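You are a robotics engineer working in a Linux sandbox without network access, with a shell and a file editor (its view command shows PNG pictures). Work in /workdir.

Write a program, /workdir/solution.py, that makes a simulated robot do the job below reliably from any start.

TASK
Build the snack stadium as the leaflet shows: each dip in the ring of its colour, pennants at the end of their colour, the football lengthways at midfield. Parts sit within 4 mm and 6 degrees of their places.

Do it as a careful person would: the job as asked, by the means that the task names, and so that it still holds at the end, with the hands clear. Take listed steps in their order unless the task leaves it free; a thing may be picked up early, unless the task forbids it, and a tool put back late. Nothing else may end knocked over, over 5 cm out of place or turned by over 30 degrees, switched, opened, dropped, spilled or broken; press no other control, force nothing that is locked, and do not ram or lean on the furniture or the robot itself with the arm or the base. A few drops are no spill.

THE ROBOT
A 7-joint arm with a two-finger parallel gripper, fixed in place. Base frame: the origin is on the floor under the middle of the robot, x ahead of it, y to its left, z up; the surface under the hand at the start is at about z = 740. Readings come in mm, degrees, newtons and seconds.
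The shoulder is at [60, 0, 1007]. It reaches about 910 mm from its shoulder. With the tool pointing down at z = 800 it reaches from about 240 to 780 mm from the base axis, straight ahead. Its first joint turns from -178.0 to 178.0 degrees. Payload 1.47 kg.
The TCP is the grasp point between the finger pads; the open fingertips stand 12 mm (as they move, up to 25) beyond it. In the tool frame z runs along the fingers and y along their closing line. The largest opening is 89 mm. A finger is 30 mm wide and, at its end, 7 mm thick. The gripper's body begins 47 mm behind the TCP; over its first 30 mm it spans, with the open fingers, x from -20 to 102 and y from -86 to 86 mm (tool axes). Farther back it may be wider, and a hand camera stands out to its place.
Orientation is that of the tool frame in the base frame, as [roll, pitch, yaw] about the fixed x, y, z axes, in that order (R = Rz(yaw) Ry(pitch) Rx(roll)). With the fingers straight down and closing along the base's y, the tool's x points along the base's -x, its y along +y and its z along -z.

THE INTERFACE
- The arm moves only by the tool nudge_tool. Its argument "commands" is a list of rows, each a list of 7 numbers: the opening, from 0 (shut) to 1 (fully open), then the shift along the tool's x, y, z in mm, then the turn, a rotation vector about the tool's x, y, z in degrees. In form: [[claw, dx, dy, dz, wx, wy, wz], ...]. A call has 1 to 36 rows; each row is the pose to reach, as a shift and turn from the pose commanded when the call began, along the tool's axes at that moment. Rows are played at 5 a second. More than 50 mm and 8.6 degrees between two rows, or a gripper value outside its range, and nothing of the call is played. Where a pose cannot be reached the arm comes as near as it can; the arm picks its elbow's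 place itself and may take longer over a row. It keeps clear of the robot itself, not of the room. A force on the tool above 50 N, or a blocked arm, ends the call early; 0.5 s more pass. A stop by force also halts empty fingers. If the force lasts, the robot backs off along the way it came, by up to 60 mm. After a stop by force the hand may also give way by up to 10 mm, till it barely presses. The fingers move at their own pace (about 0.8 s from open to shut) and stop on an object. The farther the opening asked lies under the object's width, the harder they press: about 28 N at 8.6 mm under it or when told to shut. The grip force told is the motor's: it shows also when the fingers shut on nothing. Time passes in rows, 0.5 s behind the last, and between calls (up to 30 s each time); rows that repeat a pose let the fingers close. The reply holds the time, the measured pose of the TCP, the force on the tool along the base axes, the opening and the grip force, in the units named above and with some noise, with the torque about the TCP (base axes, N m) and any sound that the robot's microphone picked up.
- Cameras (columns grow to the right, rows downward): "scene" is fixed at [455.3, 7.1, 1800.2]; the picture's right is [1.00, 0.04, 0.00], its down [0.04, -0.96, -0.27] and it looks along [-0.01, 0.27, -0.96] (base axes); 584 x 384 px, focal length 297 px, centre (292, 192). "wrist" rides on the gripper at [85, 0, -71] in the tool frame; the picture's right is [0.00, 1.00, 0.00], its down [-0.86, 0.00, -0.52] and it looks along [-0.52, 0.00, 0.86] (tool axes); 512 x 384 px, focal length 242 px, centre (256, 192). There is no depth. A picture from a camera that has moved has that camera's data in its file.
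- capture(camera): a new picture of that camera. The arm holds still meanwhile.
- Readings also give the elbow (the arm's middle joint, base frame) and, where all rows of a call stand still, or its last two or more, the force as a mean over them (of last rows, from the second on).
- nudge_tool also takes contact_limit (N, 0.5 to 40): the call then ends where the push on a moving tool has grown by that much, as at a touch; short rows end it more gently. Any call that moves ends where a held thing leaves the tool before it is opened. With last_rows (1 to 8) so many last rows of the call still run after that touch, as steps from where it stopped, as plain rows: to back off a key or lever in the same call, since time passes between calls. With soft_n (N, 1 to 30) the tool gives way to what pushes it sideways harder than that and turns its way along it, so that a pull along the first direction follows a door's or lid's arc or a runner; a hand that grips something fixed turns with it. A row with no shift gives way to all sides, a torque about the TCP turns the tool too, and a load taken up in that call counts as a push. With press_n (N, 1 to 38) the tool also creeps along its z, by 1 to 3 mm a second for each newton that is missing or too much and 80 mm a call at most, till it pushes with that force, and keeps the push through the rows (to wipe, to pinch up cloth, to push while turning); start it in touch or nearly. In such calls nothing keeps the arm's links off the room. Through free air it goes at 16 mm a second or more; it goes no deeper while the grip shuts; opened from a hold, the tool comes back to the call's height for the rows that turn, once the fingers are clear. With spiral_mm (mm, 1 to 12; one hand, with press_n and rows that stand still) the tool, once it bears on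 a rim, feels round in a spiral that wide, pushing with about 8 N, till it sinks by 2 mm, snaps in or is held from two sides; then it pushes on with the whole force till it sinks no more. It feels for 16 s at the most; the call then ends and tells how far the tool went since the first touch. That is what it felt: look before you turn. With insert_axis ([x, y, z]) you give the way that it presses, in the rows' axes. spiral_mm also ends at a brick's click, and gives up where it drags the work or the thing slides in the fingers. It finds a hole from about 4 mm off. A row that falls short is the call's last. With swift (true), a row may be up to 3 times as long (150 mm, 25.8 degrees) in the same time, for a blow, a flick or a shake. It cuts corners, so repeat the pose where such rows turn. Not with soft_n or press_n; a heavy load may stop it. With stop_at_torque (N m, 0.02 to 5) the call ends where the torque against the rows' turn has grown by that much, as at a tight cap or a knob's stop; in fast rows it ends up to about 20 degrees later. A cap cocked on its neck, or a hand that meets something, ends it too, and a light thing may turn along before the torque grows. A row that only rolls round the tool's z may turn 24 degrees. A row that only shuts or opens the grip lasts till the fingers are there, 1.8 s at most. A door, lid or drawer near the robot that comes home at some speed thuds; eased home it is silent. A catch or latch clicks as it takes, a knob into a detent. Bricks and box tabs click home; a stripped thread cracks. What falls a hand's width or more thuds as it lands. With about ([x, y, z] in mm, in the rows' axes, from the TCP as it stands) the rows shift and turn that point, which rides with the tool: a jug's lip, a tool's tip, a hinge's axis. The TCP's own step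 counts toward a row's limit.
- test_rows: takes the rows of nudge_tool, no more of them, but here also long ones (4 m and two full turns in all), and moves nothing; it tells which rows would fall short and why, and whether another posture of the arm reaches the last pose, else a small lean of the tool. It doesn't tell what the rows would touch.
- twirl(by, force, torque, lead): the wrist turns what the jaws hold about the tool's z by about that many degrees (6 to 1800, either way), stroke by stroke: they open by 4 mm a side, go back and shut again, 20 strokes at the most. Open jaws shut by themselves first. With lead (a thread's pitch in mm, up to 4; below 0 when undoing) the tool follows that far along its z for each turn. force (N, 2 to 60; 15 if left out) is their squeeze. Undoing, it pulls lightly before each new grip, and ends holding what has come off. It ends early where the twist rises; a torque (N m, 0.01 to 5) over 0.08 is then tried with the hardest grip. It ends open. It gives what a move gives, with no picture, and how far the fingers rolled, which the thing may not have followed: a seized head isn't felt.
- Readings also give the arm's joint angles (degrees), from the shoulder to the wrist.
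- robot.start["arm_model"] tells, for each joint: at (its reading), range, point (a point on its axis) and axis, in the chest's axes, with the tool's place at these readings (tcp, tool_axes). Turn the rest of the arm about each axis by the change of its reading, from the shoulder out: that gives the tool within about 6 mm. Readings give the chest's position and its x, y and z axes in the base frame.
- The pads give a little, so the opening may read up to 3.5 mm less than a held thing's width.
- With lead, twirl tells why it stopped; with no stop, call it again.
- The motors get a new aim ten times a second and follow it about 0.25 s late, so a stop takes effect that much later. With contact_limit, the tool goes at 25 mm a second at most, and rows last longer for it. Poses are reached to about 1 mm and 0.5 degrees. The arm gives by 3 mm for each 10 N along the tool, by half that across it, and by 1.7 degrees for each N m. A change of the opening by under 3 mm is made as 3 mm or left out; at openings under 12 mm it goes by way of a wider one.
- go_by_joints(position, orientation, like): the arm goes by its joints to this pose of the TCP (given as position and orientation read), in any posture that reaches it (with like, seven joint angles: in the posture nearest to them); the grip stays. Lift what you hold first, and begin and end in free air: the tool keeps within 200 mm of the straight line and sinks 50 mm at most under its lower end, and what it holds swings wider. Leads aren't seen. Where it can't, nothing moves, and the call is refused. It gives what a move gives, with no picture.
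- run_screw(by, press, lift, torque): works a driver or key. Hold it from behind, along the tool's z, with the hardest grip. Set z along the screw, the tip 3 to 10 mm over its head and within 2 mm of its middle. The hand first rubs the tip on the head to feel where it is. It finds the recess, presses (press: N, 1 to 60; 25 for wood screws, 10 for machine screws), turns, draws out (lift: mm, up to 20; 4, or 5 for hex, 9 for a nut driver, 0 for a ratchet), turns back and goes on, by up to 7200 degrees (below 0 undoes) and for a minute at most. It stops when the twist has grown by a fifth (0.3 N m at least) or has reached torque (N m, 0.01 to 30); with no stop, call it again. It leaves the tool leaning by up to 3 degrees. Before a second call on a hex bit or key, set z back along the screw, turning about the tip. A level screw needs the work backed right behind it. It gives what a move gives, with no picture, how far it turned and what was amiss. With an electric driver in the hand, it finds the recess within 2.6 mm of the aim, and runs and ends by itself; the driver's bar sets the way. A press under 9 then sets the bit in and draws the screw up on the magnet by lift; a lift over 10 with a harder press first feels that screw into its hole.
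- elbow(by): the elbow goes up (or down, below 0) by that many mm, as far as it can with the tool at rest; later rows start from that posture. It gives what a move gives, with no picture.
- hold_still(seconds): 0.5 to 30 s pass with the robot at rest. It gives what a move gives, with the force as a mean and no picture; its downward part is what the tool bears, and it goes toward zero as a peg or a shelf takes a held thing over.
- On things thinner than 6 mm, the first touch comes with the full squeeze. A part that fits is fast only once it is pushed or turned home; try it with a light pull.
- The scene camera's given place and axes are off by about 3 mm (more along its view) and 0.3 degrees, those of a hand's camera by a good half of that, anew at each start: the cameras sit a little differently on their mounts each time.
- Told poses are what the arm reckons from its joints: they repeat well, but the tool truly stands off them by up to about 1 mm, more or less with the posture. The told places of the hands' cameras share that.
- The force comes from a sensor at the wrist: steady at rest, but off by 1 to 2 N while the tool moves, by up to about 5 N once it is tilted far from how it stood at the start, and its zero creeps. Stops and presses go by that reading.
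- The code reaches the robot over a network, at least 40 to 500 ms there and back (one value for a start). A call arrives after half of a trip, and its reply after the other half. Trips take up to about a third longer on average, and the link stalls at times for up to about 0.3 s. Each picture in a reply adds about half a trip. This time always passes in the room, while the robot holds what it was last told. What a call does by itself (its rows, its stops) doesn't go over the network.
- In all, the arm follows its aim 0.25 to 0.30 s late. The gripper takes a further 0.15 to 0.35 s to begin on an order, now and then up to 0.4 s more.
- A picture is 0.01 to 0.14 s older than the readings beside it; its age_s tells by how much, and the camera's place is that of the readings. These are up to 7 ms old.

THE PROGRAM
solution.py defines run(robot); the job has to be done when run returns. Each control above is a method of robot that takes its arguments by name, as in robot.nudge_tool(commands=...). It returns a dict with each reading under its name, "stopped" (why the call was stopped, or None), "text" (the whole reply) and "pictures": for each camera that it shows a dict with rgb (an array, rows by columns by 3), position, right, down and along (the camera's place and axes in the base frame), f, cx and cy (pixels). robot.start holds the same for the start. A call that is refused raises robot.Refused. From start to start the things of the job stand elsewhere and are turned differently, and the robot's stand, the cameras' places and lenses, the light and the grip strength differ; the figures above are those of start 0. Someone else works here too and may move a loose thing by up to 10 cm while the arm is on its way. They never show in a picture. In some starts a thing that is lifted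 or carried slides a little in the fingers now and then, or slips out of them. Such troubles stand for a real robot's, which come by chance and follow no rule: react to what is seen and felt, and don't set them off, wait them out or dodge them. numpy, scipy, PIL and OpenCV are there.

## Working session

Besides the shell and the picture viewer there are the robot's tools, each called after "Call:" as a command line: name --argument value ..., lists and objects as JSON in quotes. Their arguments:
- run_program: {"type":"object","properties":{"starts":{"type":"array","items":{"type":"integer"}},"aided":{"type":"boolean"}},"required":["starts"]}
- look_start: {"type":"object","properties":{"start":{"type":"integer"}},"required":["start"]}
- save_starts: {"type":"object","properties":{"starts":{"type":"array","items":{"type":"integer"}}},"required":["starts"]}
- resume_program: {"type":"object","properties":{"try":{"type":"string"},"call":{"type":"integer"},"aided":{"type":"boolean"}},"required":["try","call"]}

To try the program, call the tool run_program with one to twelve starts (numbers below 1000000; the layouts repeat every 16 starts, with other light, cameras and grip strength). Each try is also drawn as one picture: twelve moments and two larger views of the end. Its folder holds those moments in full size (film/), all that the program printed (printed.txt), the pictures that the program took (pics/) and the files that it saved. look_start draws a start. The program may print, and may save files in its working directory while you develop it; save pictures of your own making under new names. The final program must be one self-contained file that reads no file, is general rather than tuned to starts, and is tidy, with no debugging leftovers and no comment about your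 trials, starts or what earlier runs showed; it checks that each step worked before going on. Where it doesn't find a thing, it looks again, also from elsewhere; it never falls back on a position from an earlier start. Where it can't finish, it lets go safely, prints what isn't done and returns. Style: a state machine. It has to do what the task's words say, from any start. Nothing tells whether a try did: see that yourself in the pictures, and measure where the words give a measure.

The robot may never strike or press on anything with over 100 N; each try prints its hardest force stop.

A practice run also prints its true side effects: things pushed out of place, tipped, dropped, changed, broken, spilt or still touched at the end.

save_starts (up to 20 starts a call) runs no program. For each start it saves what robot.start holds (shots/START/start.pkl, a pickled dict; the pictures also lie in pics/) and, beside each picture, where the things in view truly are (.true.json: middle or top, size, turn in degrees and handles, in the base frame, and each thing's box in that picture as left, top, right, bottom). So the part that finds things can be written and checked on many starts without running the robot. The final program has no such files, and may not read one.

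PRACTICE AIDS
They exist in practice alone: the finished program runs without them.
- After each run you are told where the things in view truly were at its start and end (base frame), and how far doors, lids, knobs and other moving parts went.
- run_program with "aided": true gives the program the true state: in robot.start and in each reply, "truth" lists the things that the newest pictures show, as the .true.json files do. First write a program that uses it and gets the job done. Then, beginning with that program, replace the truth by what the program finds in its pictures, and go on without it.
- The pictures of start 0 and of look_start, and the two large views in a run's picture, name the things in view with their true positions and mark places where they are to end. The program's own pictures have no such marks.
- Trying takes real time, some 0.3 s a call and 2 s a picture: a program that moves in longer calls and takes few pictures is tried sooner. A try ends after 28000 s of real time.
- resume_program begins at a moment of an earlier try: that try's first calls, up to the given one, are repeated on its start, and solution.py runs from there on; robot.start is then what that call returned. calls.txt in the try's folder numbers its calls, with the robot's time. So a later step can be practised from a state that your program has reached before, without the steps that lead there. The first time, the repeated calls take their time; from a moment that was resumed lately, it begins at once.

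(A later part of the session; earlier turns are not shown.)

View /workdir/tmp/m0.png

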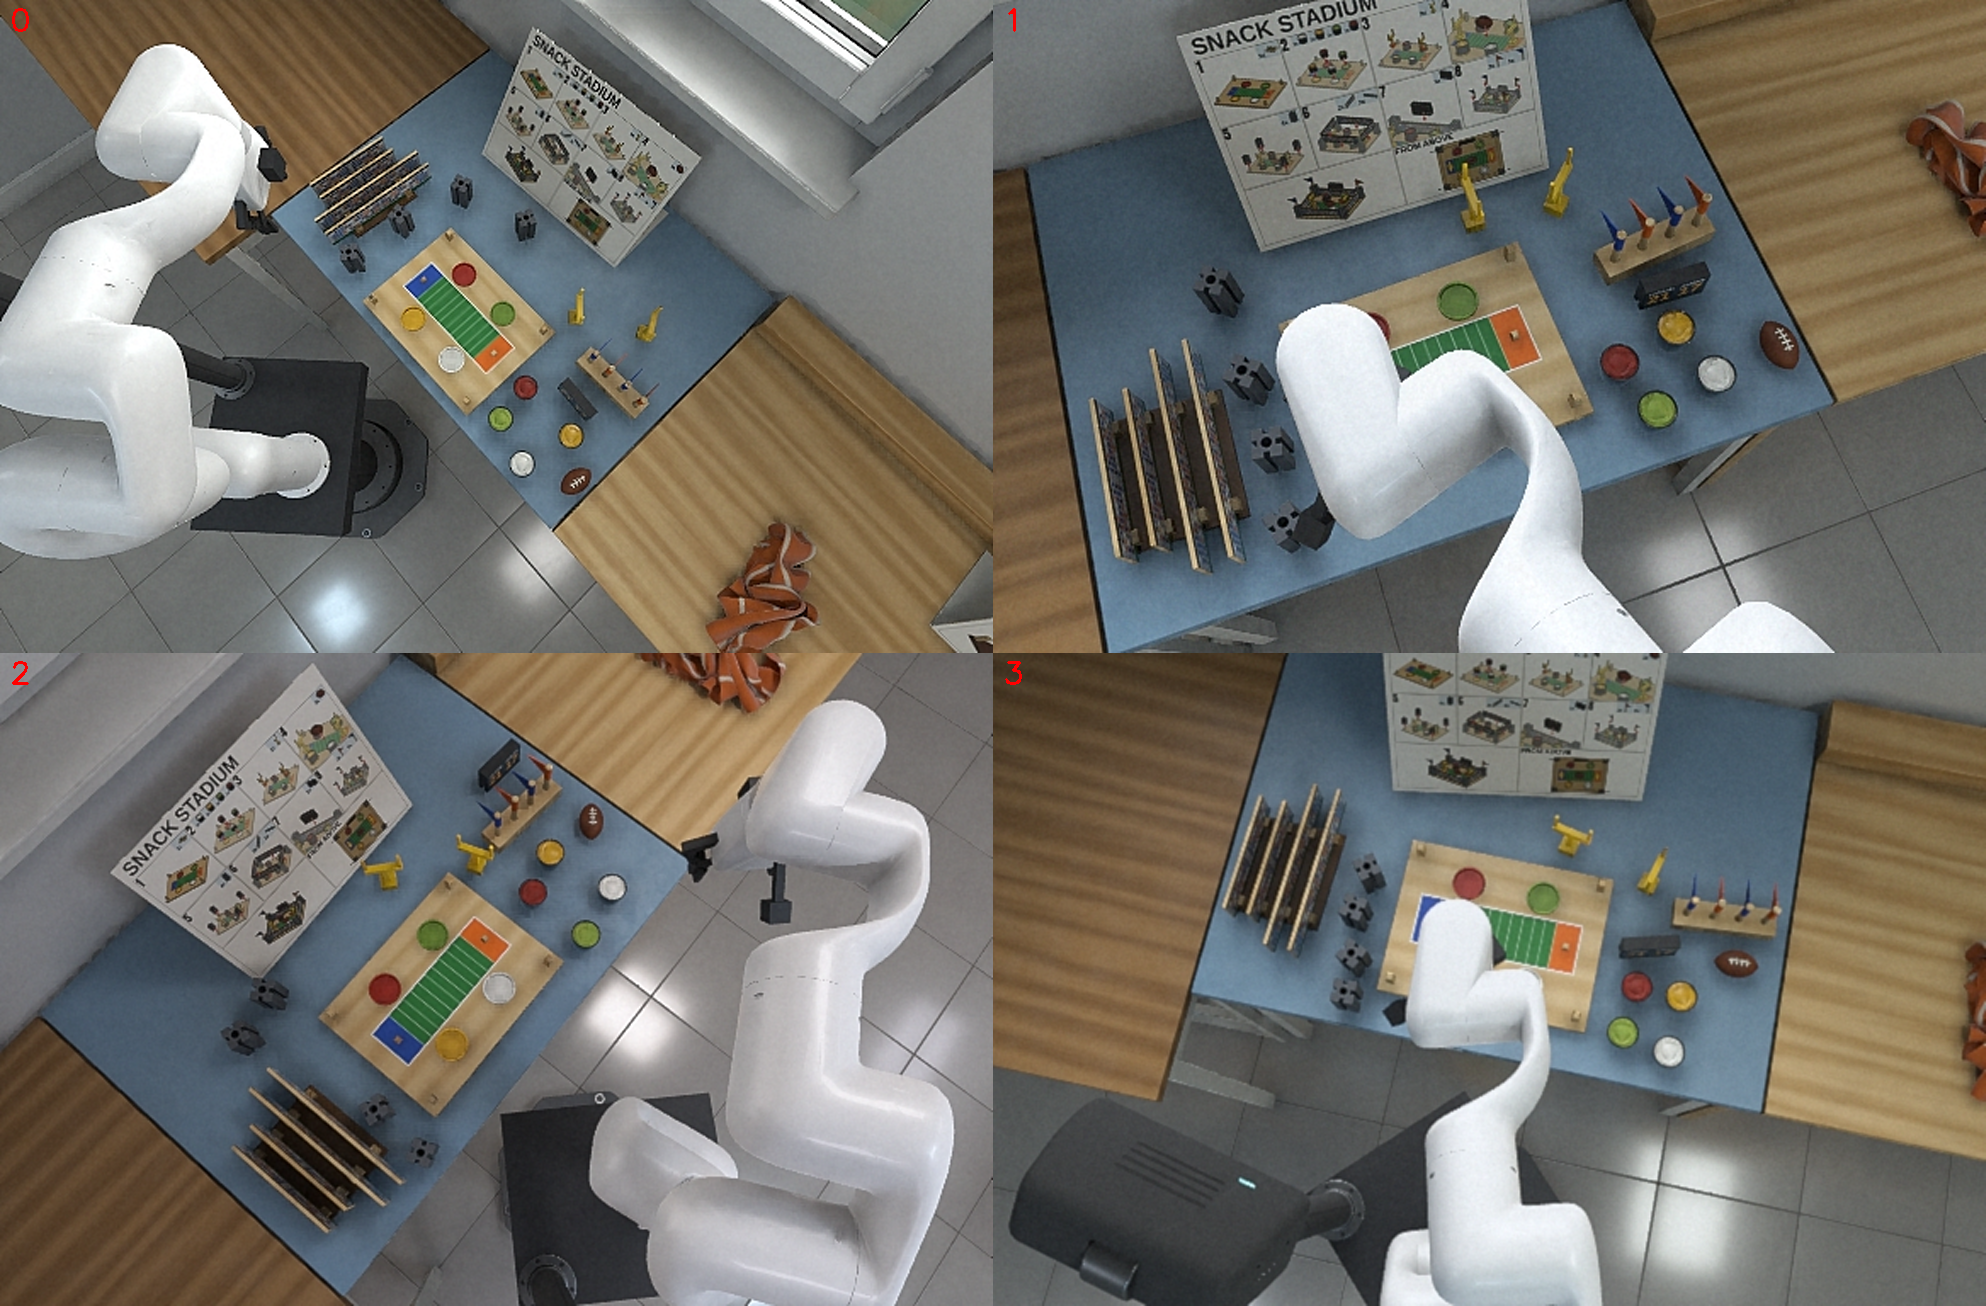

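View /workdir/tmp/m1.png

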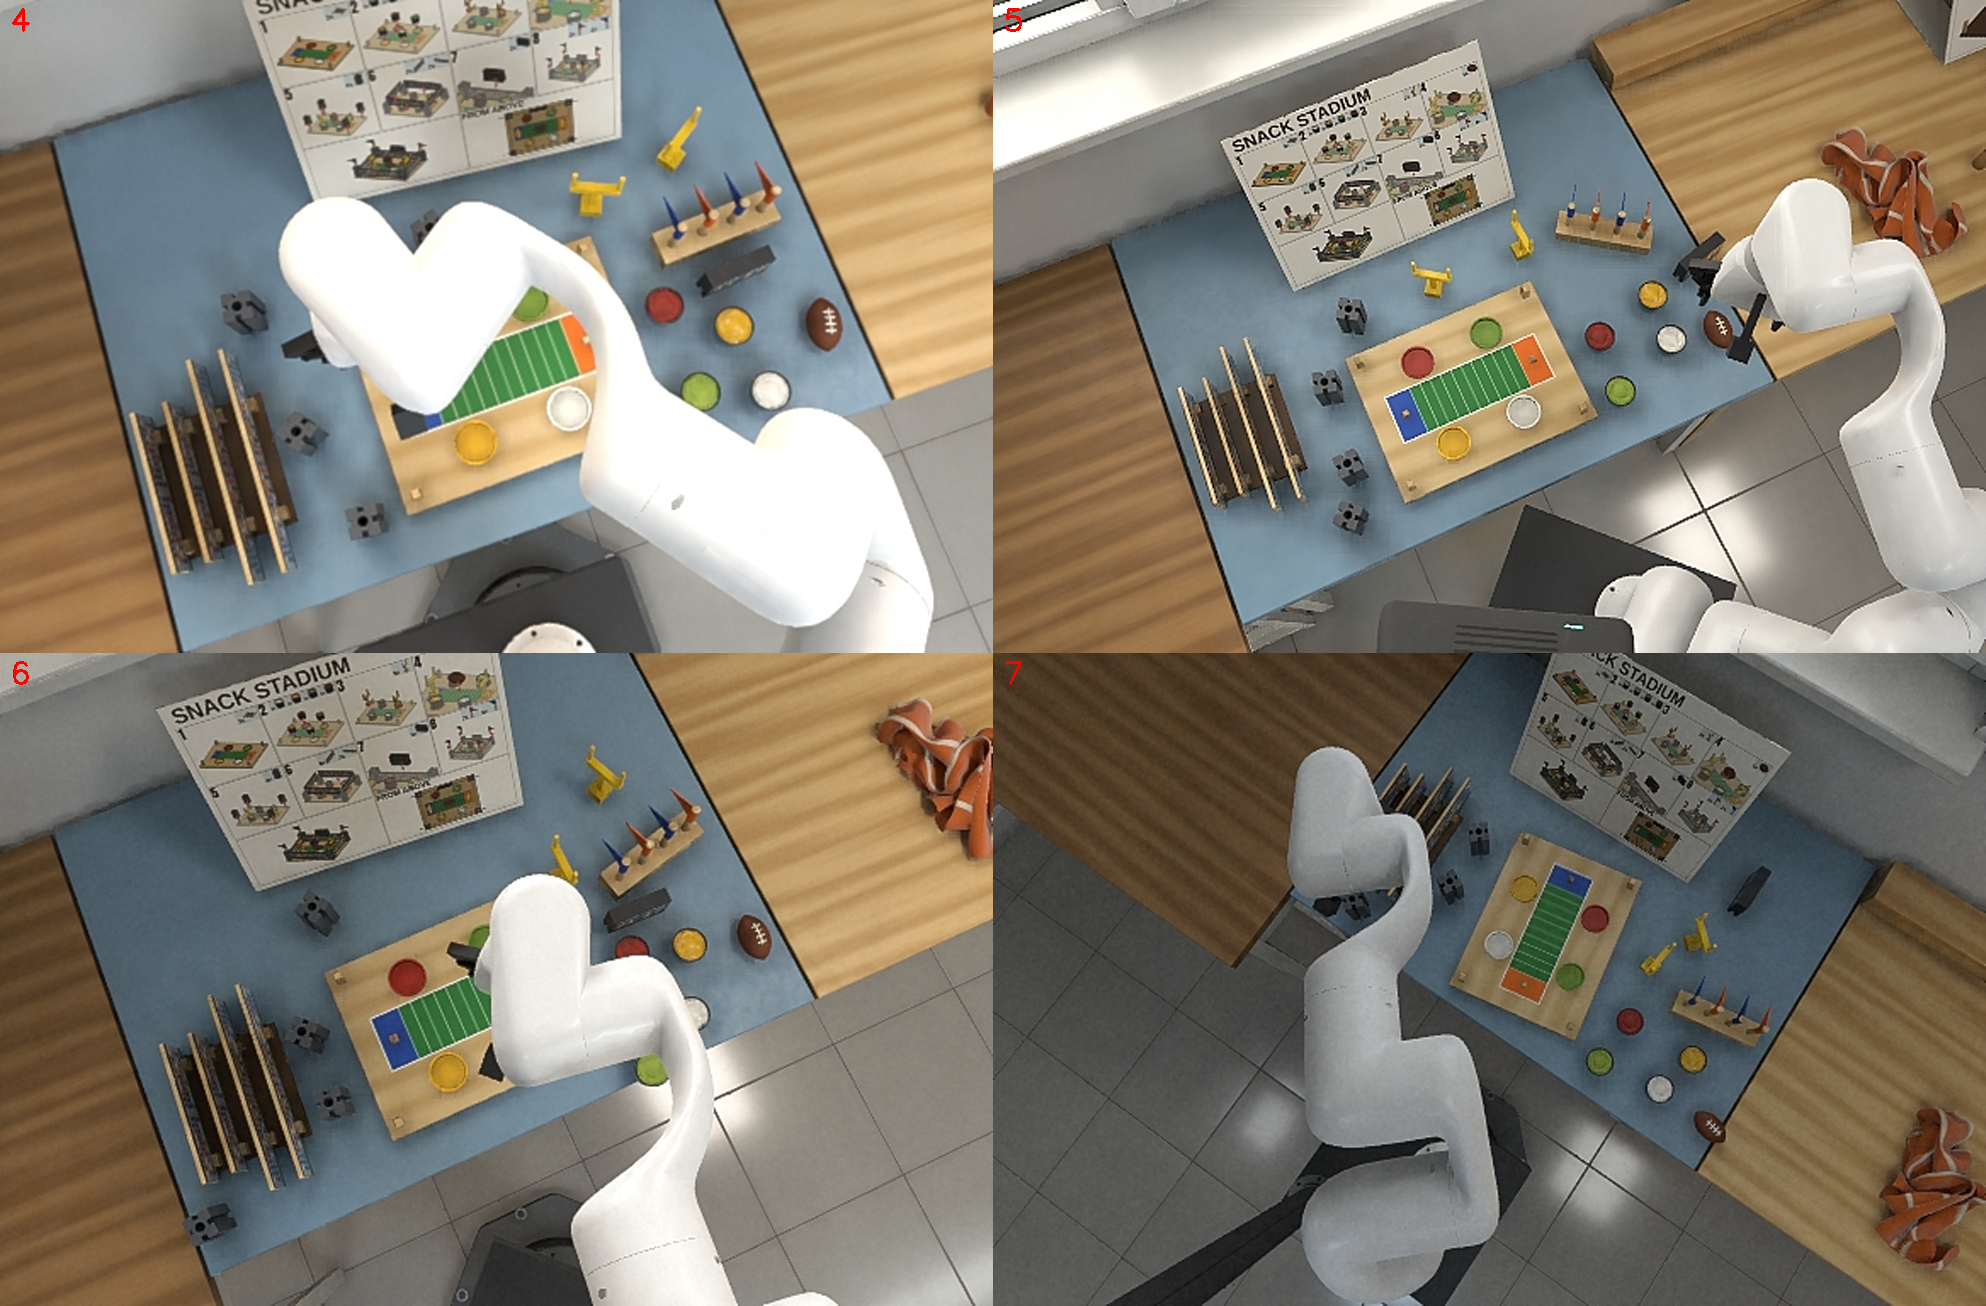

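View /workdir/tmp/m2.png

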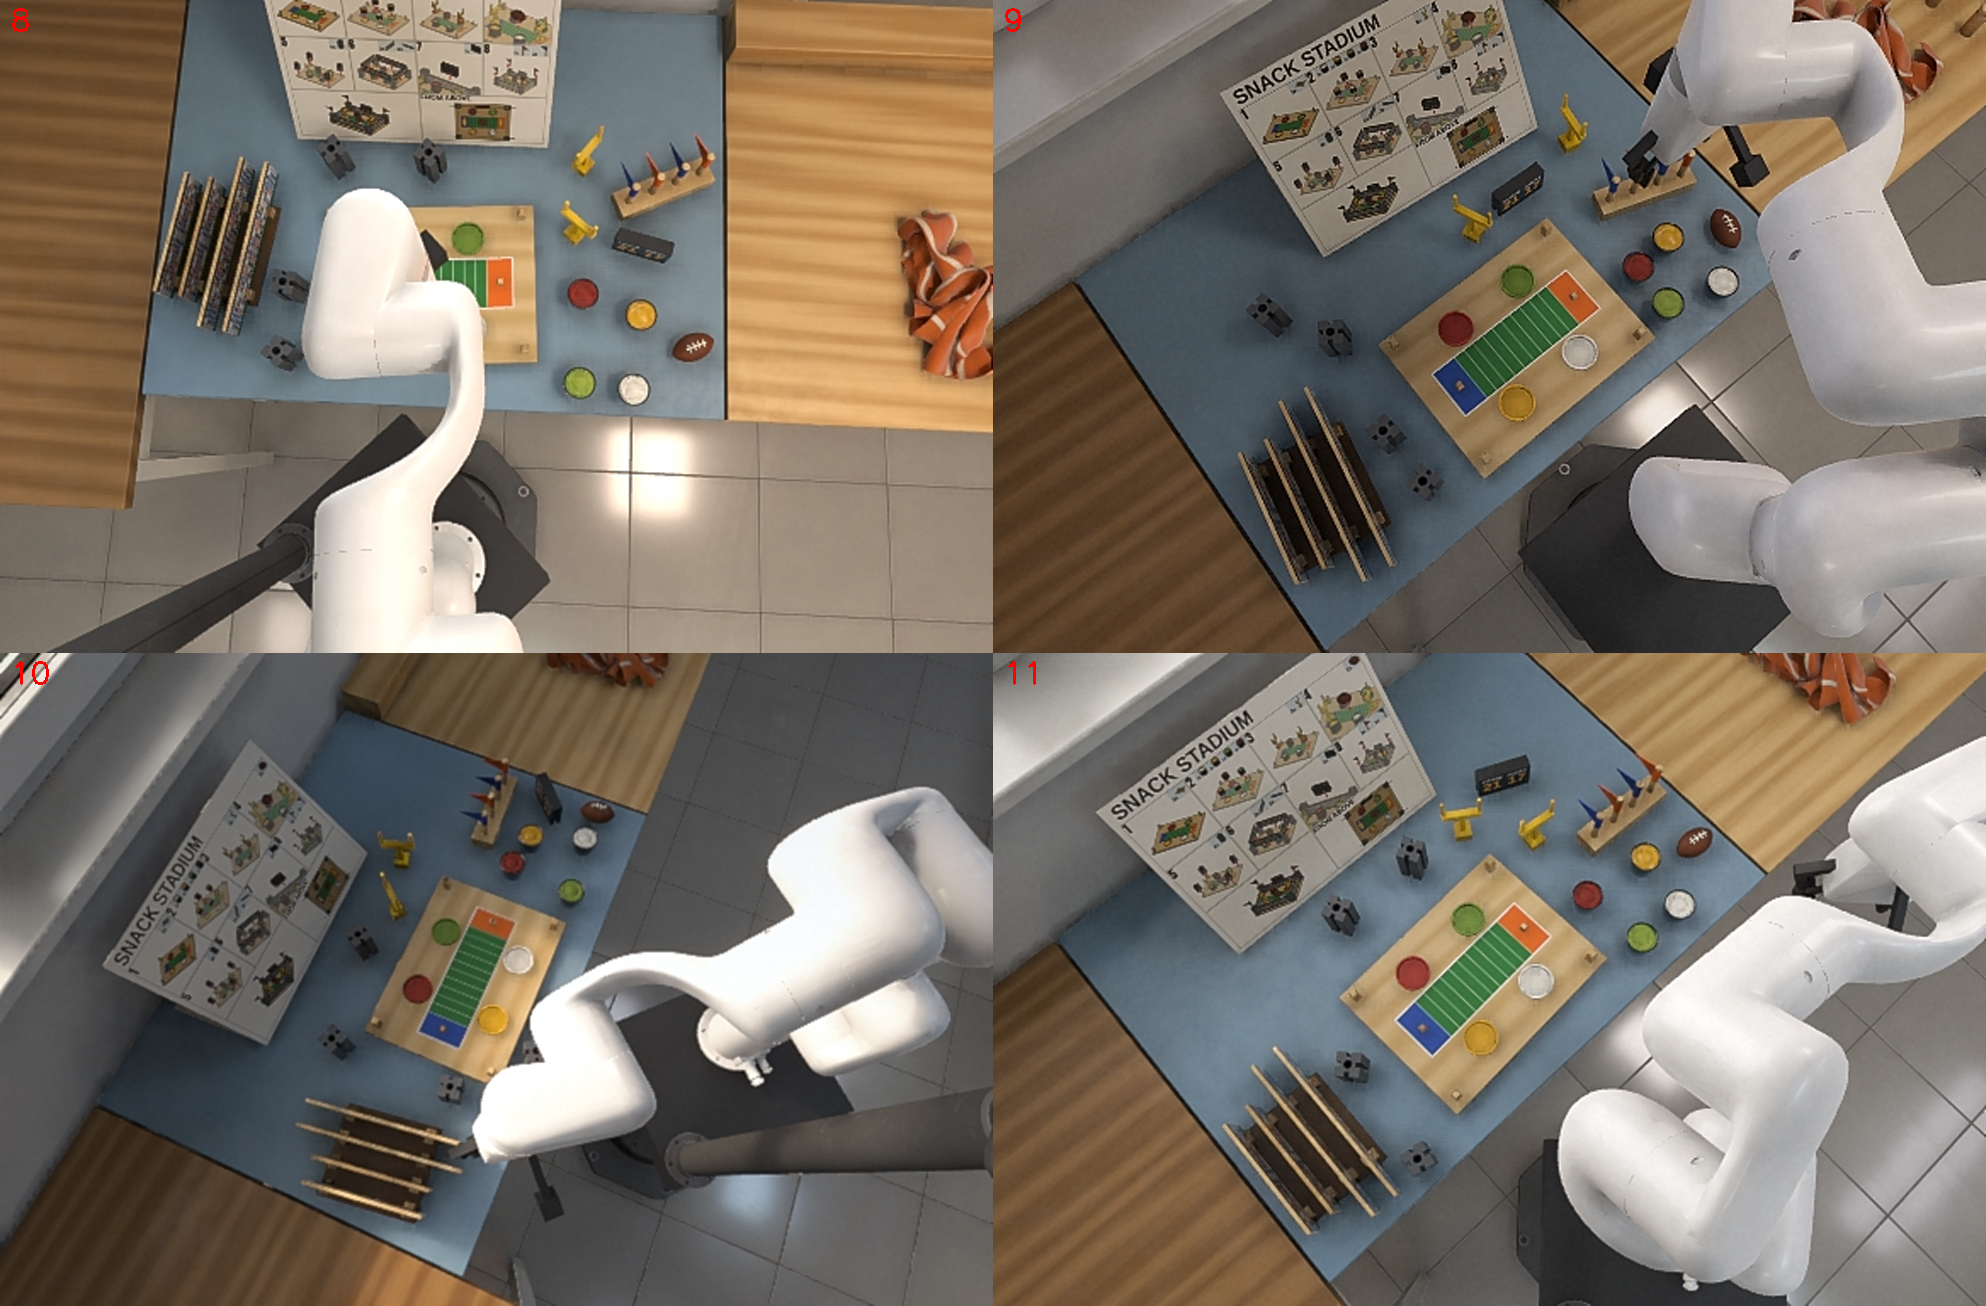

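View /workdir/tmp/m3.png

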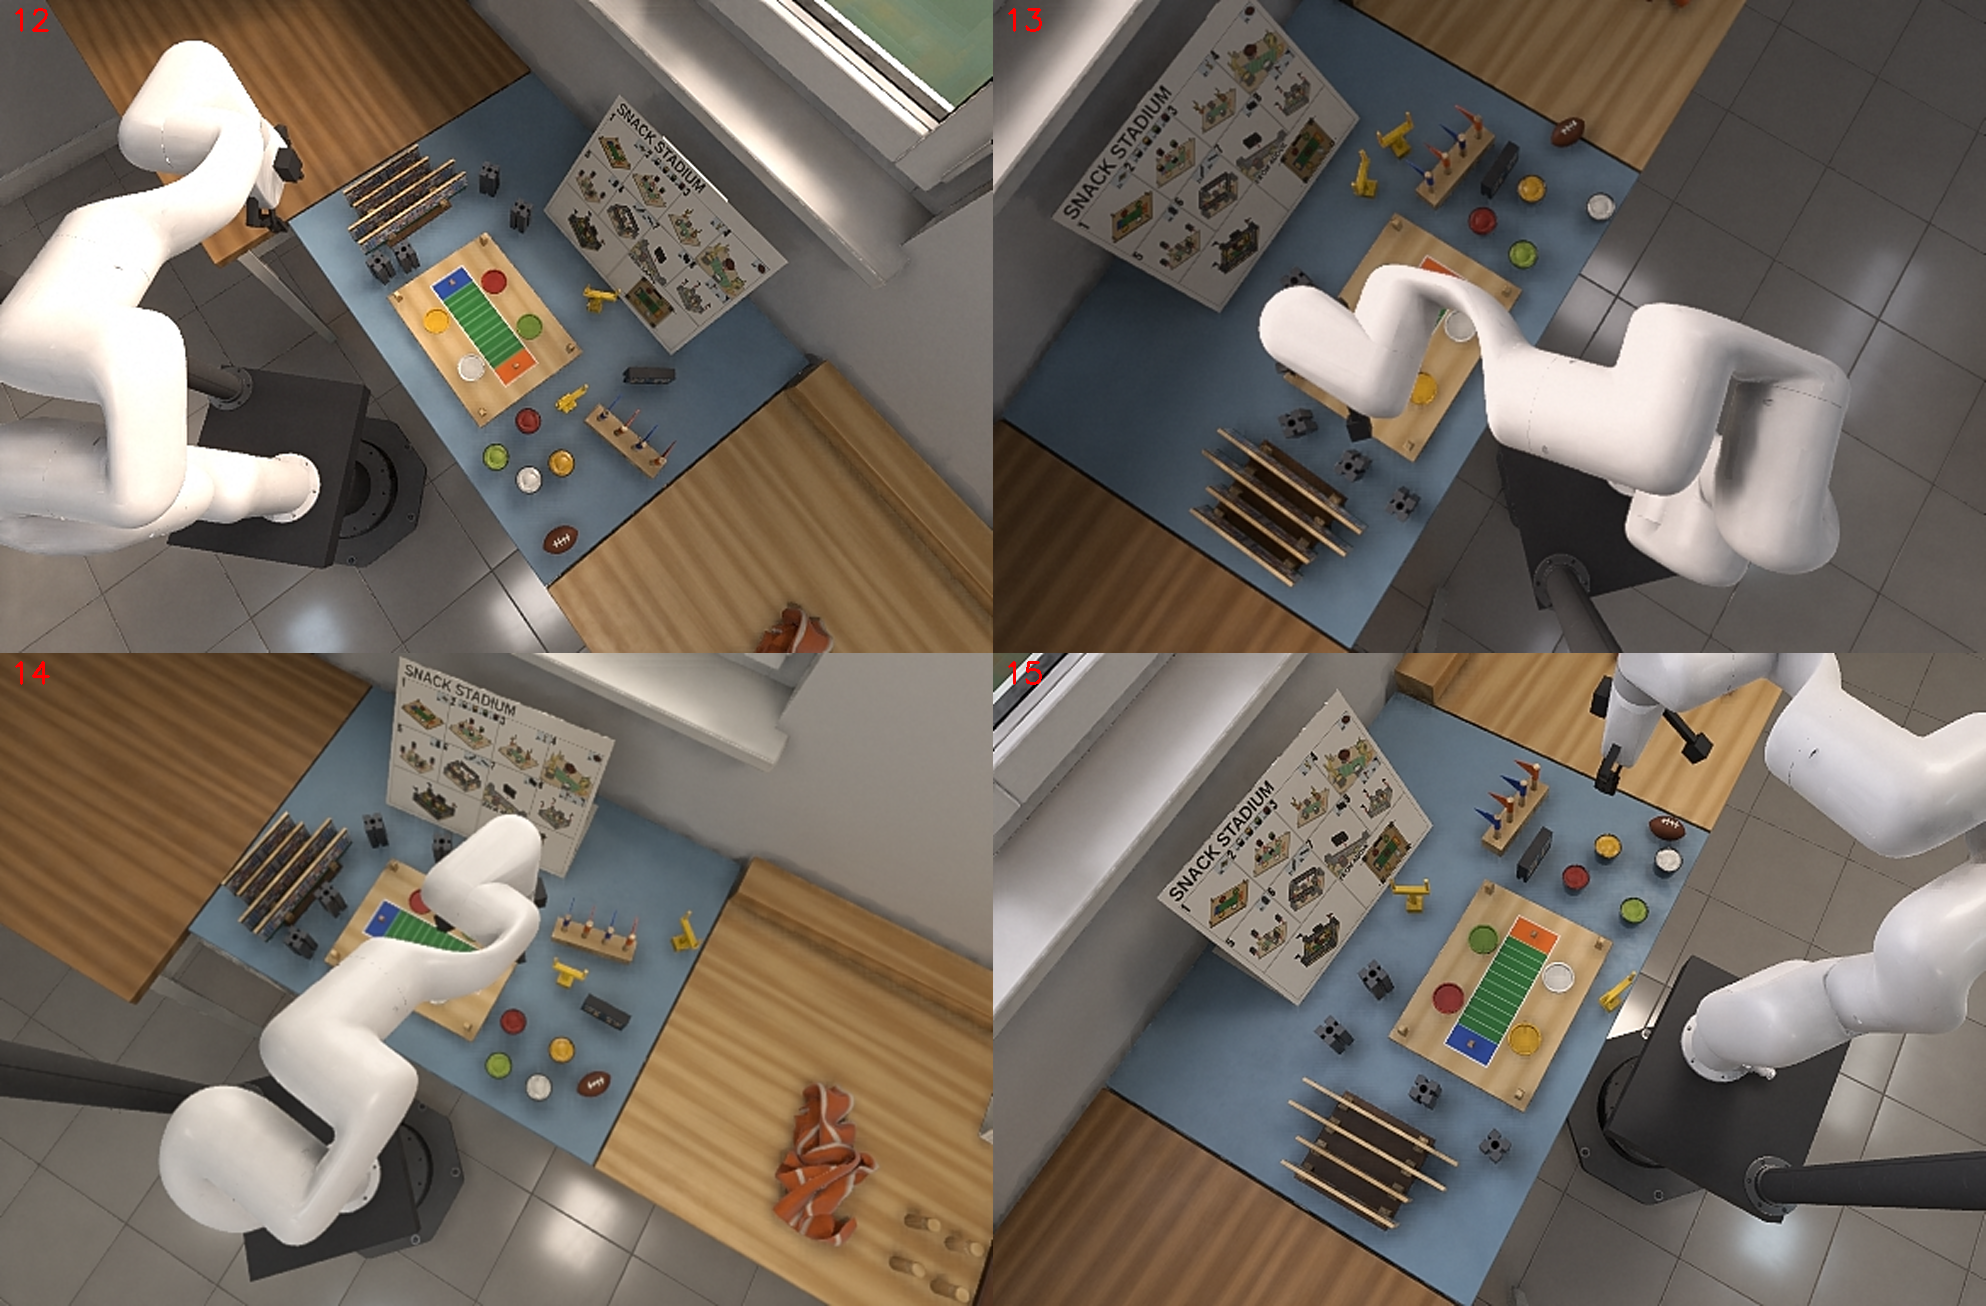

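View /workdir/runs/002_start1/pics/000_scene.png

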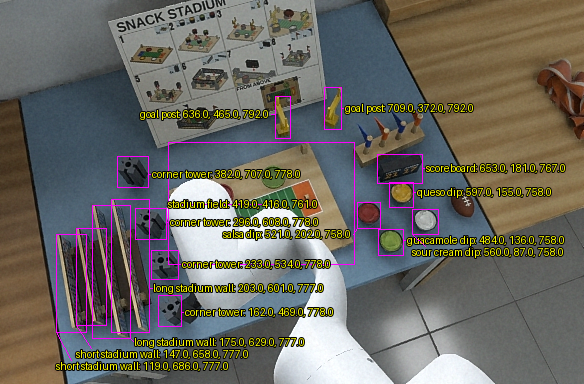

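```bash
cd /workdir; python3 -c "
import json,numpy as np
names=set()
for s in range(16):
    T={}
    for c in ['scene','wrist']:
        for t in json.load(open(f'shots/{s}/pics/000_{c}.true.json'))['things']:
            T[(t['name'],tuple(t.get('centre',[])))]=t
            names|=set([t['name']])|set(t.keys())
    print(s,' '.join('%s(%d,%d|%d)'%(t['name'].replace('stadium ','')[:4],t['centre'][0],t['centre'][1],t['yaw']) for t in T.values()), set(t['foot_top_z'][0] for t in T.values()))
print(names)
"
```

```text
0 fiel(363,322|-45) corn(128,437|-80) corn(226,529|-32) corn(502,532|21) corn(356,610|-23) long(174,572|41) long(148,602|41) shor(121,632|41) shor(95,662|41) sals(512,170|-45) guac(463,105|-74) ques(604,77|-42) sour(508,19|-41) goal(765,302|-16) goal(617,332|-180) scor(617,151|131) {740.0, 748.0}
1 fiel(419,416|-43) corn(162,469|151) corn(233,534|-55) corn(382,707|101) corn(296,608|-174) long(203,601|45) long(175,629|45) shor(147,658|45) shor(119,686|45) sals(521,202|132) guac(484,136|-151) ques(597,155|128) sour(560,87|-62) goal(636,465|-45) goal(709,372|91) scor(653,181|-47) {740.0, 748.0}
2 fiel(378,293|-45) corn(114,342|-26) corn(186,409|-151) corn(322,619|30) corn(391,576|78) long(169,474|46) long(140,502|46) shor(112,530|46) shor(83,558|46) sals(528,123|-40) guac(444,42|-32) ques(599,84|-53) sour(524,-14|-19) goal(599,215|154) goal(584,373|4) scor(782,156|-48) {740.0, 748.0}
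3 fiel(343,400|-45) corn(87,438|-43) corn(169,546|-145) corn(128,483|111) corn(222,590|-7) long(151,636|43) long(124,666|43) shor(97,695|43) shor(70,725|43) sals(477,202|-45) guac(417,154|160) ques(528,151|-46) sour(460,90|51) goal(526,461|32) goal(598,335|-59) scor(533,246|-30) {740.0, 748.0}
4 fiel(427,-68|-89) corn(304,145|-96) corn(598,215|-97) corn(428,189|-147) corn(617,-38|-159) long(417,249|0) long(417,289|0) shor(417,329|0) shor(417,369|0) sals(436,-287|-92) guac(319,-289|93) ques(383,-360|-92) sour(292,-372|10) goal(628,-376|-146) goal(600,-252|156) scor(449,-391|-85) {740.0, 748.0}
5 fiel(308,364|-45) corn(44,457|93) corn(115,489|-43) corn(220,574|120) corn(345,587|-77) long(143,632|43) long(116,661|43) shor(89,690|43) shor(61,719|43) sals(458,193|21) guac(381,133|-35) ques(558,133|38) sour(495,82|-75) goal(449,485|10) goal(569,371|137) scor(655,80|-30) {740.0, 748.0}
6 fiel(449,364|-45) corn(54,574|52) corn(257,483|130) corn(494,610|171) corn(330,554|1) long(256,572|42) long(229,601|42) shor(202,631|42) shor(175,660|42) sals(602,172|-44) guac(456,92|-74) ques(642,99|-32) sour(548,65|-49) goal(831,299|158) goal(679,306|136) scor(665,186|-46) {740.0, 748.0}
7 fiel(548,92|-170) corn(436,324|-58) corn(621,300|41) corn(512,290|-115) corn(383,419|138) long(566,375|2) long(564,415|2) shor(563,455|2) shor(562,495|2) sals(487,-128|-76) guac(394,-122|0) ques(493,-260|-106) sour(414,-238|-162) goal(604,-107|-98) goal(690,-150|-43) scor(829,-185|179) {740.0, 748.0}
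8 fiel(335,340|-41) corn(91,405|97) corn(166,481|-52) corn(360,594|-94) corn(469,486|100) long(161,568|37) long(137,600|37) shor(113,632|37) shor(89,664|37) sals(501,160|105) guac(400,61|-74) ques(545,74|-44) sour(455,-3|-127) goal(567,244|5) goal(658,321|-82) scor(627,153|-59) {740.0, 748.0}
9 fiel(405,21|-90) corn(320,259|-164) corn(410,261|5) corn(665,293|-77) corn(573,236|-124) long(395,335|-10) long(401,375|-10) shor(408,414|-10) shor(415,453|-10) sals(376,-197|-96) guac(303,-193|-87) ques(383,-267|-1) sour(277,-282|-95) goal(591,-41|113) goal(619,-267|80) scor(598,-137|-91) {740.0, 748.0}
10 fiel(343,400|-45) corn(153,502|-34) corn(155,349|-16) corn(303,657|26) corn(467,559|14) long(140,618|53) long(108,643|53) shor(76,667|53) shor(44,691|53) sals(517,240|-142) guac(419,159|-39) ques(560,183|-39) sour(515,87|-23) goal(618,434|154) goal(518,478|96) scor(629,115|178) {740.0, 748.0}
11 fiel(404,336|-41) corn(125,399|-145) corn(251,508|88) corn(488,549|73) corn(590,444|164) long(173,523|45) long(145,551|45) shor(117,580|45) shor(89,608|45) sals(541,162|-40) guac(475,77|141) ques(612,70|-32) sour(533,16|63) goal(657,368|12) goal(647,249|39) scor(751,306|-69) {740.0, 748.0}
12 fiel(383,375|-46) corn(155,459|60) corn(430,622|68) corn(202,492|-47) corn(349,703|-13) long(200,596|46) long(171,624|46) shor(142,651|46) shor(113,679|46) sals(500,187|143) guac(448,111|-43) ques(572,118|-45) sour(515,79|-51) goal(573,235|-48) goal(611,452|88) scor(727,310|-174) {740.0, 748.0}
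13 fiel(349,329|-45) corn(80,386|-46) corn(156,450|-45) corn(463,477|-152) corn(241,523|101) long(156,547|42) long(130,576|42) shor(103,606|42) shor(76,636|42) sals(503,157|-37) guac(430,104|-36) ques(539,62|-29) sour(481,-45|-116) goal(614,336|66) goal(674,265|-157) scor(586,107|-46) {740.0, 748.0}
14 fiel(312,387|-44) corn(69,448|-39) corn(263,652|-3) corn(143,522|124) corn(387,572|-18) long(99,569|40) long(74,600|40) shor(48,631|40) shor(23,662|40) sals(429,188|-102) guac(380,116|75) ques(502,113|-35) sour(441,58|-32) goal(800,261|-178) goal(554,248|-129) scor(605,161|-45) {740.0, 748.0}
15 fiel(425,90|-90) corn(626,303|-103) corn(310,331|-12) corn(447,311|-86) corn(616,189|162) long(484,385|1) long(483,425|1) shor(483,465|1) shor(482,505|1) sals(408,-150|-163) guac(289,-141|-73) ques(385,-235|-76) sour(277,-262|-92) goal(253,21|159) goal(642,27|118) scor(496,-158|-93) {740.0, 748.0}
{'short stadium wall', 'name', 'tilt', 'foot_top_z', 'queso dip', 'stadium field', 'sour cream dip', 'salsa dip', 'box', 'corner tower', 'guacamole dip', 'goal post', 'size', 'centre', 'scoreboard', 'long stadium wall', 'yaw'}
```

```bash
cd /workdir; mkdir -p dev; cat > dev/base.py <<'EOF'
import numpy as np, cv2, pickle, time
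from scipy.spatial.transform import Rotation as Rot

def rpy(o): return Rot.from_euler('xyz', o, degrees=True).as_matrix()
def rz(a): return Rot.from_euler('z', a, degrees=True).as_matrix()
def ry(a): return Rot.from_euler('y', a, degrees=True).as_matrix()
def rx(a): return Rot.from_euler('x', a, degrees=True).as_matrix()
DOWN=np.diag([-1.,1,-1])
def tool(heading, tilt=0):
    return rz(heading)@ry(-tilt)@DOWN
CAM=np.array([85.,0,-71])
class Arm:
    def __init__(s,robot):
        s.r=robot; s.take(robot.start); s.claw=min(1,s.last['opening']/89); s.n=0; s.log=[]
    def take(s,a):
        s.last=a; s.p=np.array(a['position']); s.R=rpy(a['orientation'])
        return a
    def go(s,p,R=None,claw=None,step=40,turn=8,hold=1,**kw):
        R=s.R if R is None else R
        if claw is not None: s.claw=claw
        p=np.array(p,float)
        d=s.R.T@(p-s.p); w=Rot.from_matrix(s.R.T@R).as_rotvec(degrees=True)
        n=int(max(1,np.ceil(np.linalg.norm(d)/step),np.ceil(np.linalg.norm(w)/turn)))
        rows=[[s.claw,*(d*k/n),*(w*k/n)] for k in range(1,n+1)]
        rows+= [rows[-1]]*hold
        t=time.time()
        a=s.take(s.r.nudge_tool(commands=[[float(x) for x in r] for r in rows],**kw))
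        print('go',np.round(p,1),'->',a['position'],a['orientation'],a['ft_force'],a['opening'],a['grasp_force'],a['joint angles'],a['stopped'],list(a.get('pictures',{})),'t',a['time'],'real %.1f'%(time.time()-t))
        return a
    def shot(s,name,cam='wrist'):
        t=time.time()
        a=s.r.capture(camera=cam)
        s.log.append((name,a))
        pickle.dump(s.log,open('log.pkl','wb'))
        print('shot',name,'real %.1f'%(time.time()-t))
        return a
    def look(s,target,heading,tilt,dist,name):
        R=tool(heading,tilt); al=R@np.array([-0.517,0,0.856])
        s.go(np.array(target)-al*dist-R@CAM,R)
        return s.shot(name)
EOF
python3 -c "
import pickle,numpy as np
d=pickle.load(open('shots/0/start.pkl','rb'))
c=d['pictures']['scene']
def ray(u,v): return c['along']+c['right']*(u-c['cx'])/c['f']+c['down']*(v-c['cy'])/c['f']
def on(u,v,z):
    r=ray(u,v); return c['position']+r*(z-c['position'][2])/r[2]
P=lambda x,y:(160+x/4,10+y/4)
a=on(*P(497,322),740);b=on(*P(806,587),740);print(a,b,np.linalg.norm(a-b))
for z in range(900,1200,20):
    A=on(*P(615,25),z);B=on(*P(1012,328),z);print(z,A.round(),B.round(),np.linalg.norm(A-B))
print('football',on(*P(715,1092),760)); print('penn',on(*P(752,778),765),on(*P(716,812),765),on(*P(850,943),765))
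"

```

```text
[395.78447045 732.23487069 740.        ] [704.59715605 452.71018473 740.        ] 416.5325015491872
900 [501. 947. 900.] [851. 634. 900.] 470.0879892355438
920 [500. 927. 920.] [843. 620. 920.] 459.6439103811659
940 [499. 906. 940.] [834. 606. 940.] 449.1998315267882
960 [498. 885. 960.] [825. 592. 960.] 438.7557526724104
980 [497. 864. 980.] [816. 578. 980.] 428.3116738180326
1000 [ 496.  843. 1000.] [ 807.  564. 1000.] 417.86759496365477
1020 [ 495.  822. 1020.] [ 799.  550. 1020.] 407.42351610927705
1040 [ 494.  801. 1040.] [ 790.  536. 1040.] 396.9794372548993
1060 [ 493.  780. 1060.] [ 781.  522. 1060.] 386.53535840052155
1080 [ 492.  759. 1080.] [ 772.  509. 1080.] 376.09127954614377
1100 [ 491.  739. 1100.] [ 763.  495. 1100.] 365.6472006917661
1120 [ 490.  718. 1120.] [ 755.  481. 1120.] 355.20312183738815
1140 [ 489.  697. 1140.] [ 746.  467. 1140.] 344.7590429830105
1160 [ 488.  676. 1160.] [ 737.  453. 1160.] 334.3149641286327
1180 [ 487.  655. 1180.] [ 728.  439. 1180.] 323.87088527425476
football [612.65097732 -13.0962964  760.        ]
penn [646.00550576 256.83594132 765.        ] [613.73147096 224.65289829 765.        ] [728.4818459  114.18691499 765.        ]
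```

```bash
cd /workdir; cat dev/base.py > solution.py; cat >> solution.py <<'EOF'
def run(robot):
    A=Arm(robot)
    A.go([300,330,1050],tool(47.7,0))
    A.shot('top')
    A.shot('scene','scene')
    o=np.array([396,732,740.]); ex=np.array([309,-279,0.]); ex/=np.linalg.norm(ex); ey=np.array([101,111,260.]); ey/=np.linalg.norm(ey)
    A.look(o+ex*208+ey*150,47.7,29,280,'all')
    for v in (205,120):
        us=(55,157,260,362)
        for u in (us if v==205 else us[::-1]):
            A.look(o+ex*u+ey*v,47.7,29,155,f'p{u}_{v}')
    A.look(o+ex*110+ey*75,47.7,29,175,'done')
    A.look(o+ex*310+ey*75,47.7,29,175,'above')
    A.go([300,330,1050],tool(47.7,0))
EOF
```

```text
(no output)
```

Call:
run_program --starts '[0]' --aided true

```text
start 0: the program ran to its end; ended at 30 s after 26 calls; force stops 0; side effects: none; picture: runs/003_start0/film.png
truly, at the start (base frame, mm): stadium field middle [363.0, 322.0, 761.0], turned -45.0 degrees; corner tower middle [128.0, 437.0, 778.0], turned -80.0 degrees; corner tower middle [226.0, 529.0, 778.0], turned -32.0 degrees; corner tower middle [502.0, 532.0, 778.0], turned 21.0 degrees; corner tower middle [356.0, 610.0, 778.0], turned -23.0 degrees; long stadium wall middle [174.0, 572.0, 777.0], turned 41.0 degrees; long stadium wall middle [148.0, 602.0, 777.0], turned 41.0 degrees; short stadium wall middle [121.0, 632.0, 777.0], turned 41.0 degrees; short stadium wall middle [95.0, 662.0, 777.0], turned 41.0 degrees; salsa dip middle [512.0, 170.0, 758.0], turned -45.0 degrees; guacamole dip middle [463.0, 105.0, 758.0], turned -74.0 degrees; queso dip middle [604.0, 77.0, 758.0], turned -42.0 degrees; sour cream dip middle [508.0, 19.0, 758.0], turned -41.0 degrees; goal post middle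 [765.0, 302.0, 792.0], turned -16.0 degrees; goal post middle [617.0, 332.0, 792.0], turned -180.0 degrees; scoreboard middle [617.0, 151.0, 767.0], turned 131.0 degrees
truly, at the end (base frame, mm): stadium field middle [363.0, 322.0, 761.0], turned -45.0 degrees; corner tower middle [128.0, 437.0, 778.0], turned -80.0 degrees; corner tower middle [226.0, 529.0, 778.0], turned -32.0 degrees; corner tower middle [502.0, 532.0, 778.0], turned 21.0 degrees; corner tower middle [356.0, 610.0, 778.0], turned -23.0 degrees; long stadium wall middle [174.0, 572.0, 777.0], turned 41.0 degrees; long stadium wall middle [148.0, 602.0, 777.0], turned 41.0 degrees; short stadium wall middle [121.0, 632.0, 777.0], turned 41.0 degrees; short stadium wall middle [95.0, 662.0, 777.0], turned 41.0 degrees; salsa dip middle [512.0, 170.0, 758.0], turned -45.0 degrees; guacamole dip middle [463.0, 105.0, 758.0], turned -74.0 degrees; queso dip middle [604.0, 77.0, 758.0], turned -42.0 degrees; sour cream dip middle [508.0, 19.0, 758.0], turned -41.0 degrees; goal post middle [765.0, 302.0, 792.0], turned -16.0 degrees; goal post middle [617.0, 332.0, 792.0], turned -180.0 degrees; scoreboard middle [617.0, 151.0, 767.0], turned 131.0 degrees
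go [ 300.  330. 1050.] -> [300.4, 329.4, 1049.7] [179.8, 0.1, -132.3] [-0.1, -0.1, -0.1] 89.0 0.1 [78.8, -15.2, -21.9, 117.9, -5.6, 76.2, -168.8] None [] t 2.1 real 1.1
shot top real 0.5
shot scene real 0.4
go [510.6 548.9 988.5] -> [510.5, 549.8, 988.0] [-179.9, 28.7, -132.3] [-0.3, -0.1, 0.0] 89.0 0.0 [53.1, 27.7, -2.6, 87.2, -1.0, 36.5, -175.9] None [] t 5.3 real 1.4
shot all real 0.4
go [488.5 752.  973.9] -> [494.0, 690.4, 978.1] [-179.8, 29.1, -132.2] [-0.1, -0.3, 0.1] 89.0 0.1 [59.8, 65.7, -2.4, 24.3, -4.1, 61.6, -167.3] None [] t 7.5 real 1.2
shot p55_205 real 0.6
go [564.2 683.6 973.9] -> [496.3, 689.6, 978.6] [-179.8, 29.2, -132.2] [-0.3, -0.5, 0.2] 89.0 0.1 [59.6, 65.8, -2.4, 24.0, -4.1, 61.5, -167.5] None [] t 9.0 real 0.7
shot p157_205 real 0.5
go [640.7 614.6 973.9] -> [524.3, 672.2, 976.4] [-179.8, 29.1, -132.3] [0.0, -0.3, 0.2] 89.0 0.0 [56.8, 66.9, -1.5, 22.4, -3.5, 62.0, -170.2] None [] t 10.6 real 0.9
shot p260_205 real 0.5
go [716.4 546.2 973.9] -> [569.9, 640.0, 975.1] [-179.9, 29.1, -132.1] [-0.3, -0.1, 0.8] 89.0 0.1 [51.9, 66.8, 0.3, 22.8, -2.7, 61.4, -175.2] None [] t 12.8 real 1.2
shot p362_205 real 0.5
go [687.8 514.8 900.2] -> [687.7, 513.9, 899.5] [180.0, 29.2, -132.1] [-0.1, -0.2, 0.1] 89.0 0.0 [20.2, 65.0, 42.3, 48.6, -41.1, 48.0, -175.3] None [] t 15.2 real 1.2
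shot p362_120 real 0.5
go [612.1 583.2 900.2] -> [613.9, 583.9, 901.1] [179.8, 28.8, -132.6] [-0.1, -0.4, 0.2] 89.0 0.0 [27.8, 62.0, 39.6, 52.6, -43.2, 47.2, -164.4] None [] t 17.8 real 1.3
shot p260_120 real 0.5
go [535.6 652.2 900.2] -> [535.3, 652.1, 899.5] [180.0, 29.0, -132.3] [0.0, -0.3, 0.4] 89.0 0.1 [37.7, 62.0, 36.8, 51.3, -45.4, 48.0, -155.2] None [] t 19.8 real 1.1
shot p157_120 real 0.5
go [459.9 720.5 900.2] -> [460.6, 720.0, 900.7] [-180.0, 29.1, -132.3] [0.1, -0.4, 0.3] 89.0 0.0 [52.9, 70.3, 34.0, 32.6, -45.3, 55.8, -152.2] None [] t 21.8 real 1.0
shot p55_120 real 0.5
go [473.9 654.2 871.2] -> [473.1, 654.2, 871.2] [-180.0, 29.1, -132.3] [-0.2, -0.2, 0.2] 89.0 0.1 [37.4, 54.7, 34.1, 68.8, -48.9, 39.8, -143.4] None [] t 23.5 real 0.9
shot done real 0.5
go [622.4 520.2 871.2] -> [622.5, 520.3, 870.8] [179.9, 29.0, -132.3] [0.0, -0.1, -0.1] 89.0 0.1 [16.5, 54.6, 39.0, 73.0, -43.6, 35.9, -163.3] None [] t 25.9 real 1.2
shot above real 0.4
go [ 300.  330. 1050.] -> [298.8, 331.6, 1051.6] [-179.7, 0.0, -132.3] [-0.1, 0.0, 0.2] 89.0 0.1 [-61.2, 25.6, 127.2, 116.5, -20.7, 80.3, -155.1] None [] t 29.7 real 1.9
```

```bash
cd /workdir; ls runs/003_start0 runs/003_start0/pics; cat runs/003_start0/calls.txt | head -8; python3 -c "
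import pickle,cv2,numpy as np
L=pickle.load(open('runs/003_start0/log.pkl','rb'))
for n,a in L:
    for c,p in a['pictures'].items():
        cv2.imwrite(f'tmp/e_{n}.png',cv2.resize(p['rgb'][...,::-1],None,fx=3,fy=3,interpolation=cv2.INTER_CUBIC))
print(L[0][1]['text']); print(L[0][1].keys())
"
```

```text
runs/003_start0:
calls.txt
film
film.png
log.pkl
pics
printed.txt
solution.py

runs/003_start0/pics:
000_scene.json
000_scene.png
000_wrist.json
000_wrist.png
002_wrist.json
002_wrist.png
003_scene.json
003_scene.png
005_wrist.json
005_wrist.png
007_wrist.json
007_wrist.png
010_wrist.json
010_wrist.png
012_wrist.json
012_wrist.png
015_wrist.json
015_wrist.png
017_wrist.json
017_wrist.png
019_wrist.json
019_wrist.png
022_wrist.json
022_wrist.png
024_wrist.json
024_wrist.png
027_wrist.json
027_wrist.png
029_wrist.json
029_wrist.png
1 2.1 s nudge_tool
2 2.3 s capture
3 2.6 s capture
4 5.3 s nudge_tool
5 5.5 s capture
6 7.5 s nudge_tool
7 7.8 s capture
8 9.0 s nudge_tool
taken
dict_keys(['stopped', 'text', 'taken', 'truth', 'pictures'])
```

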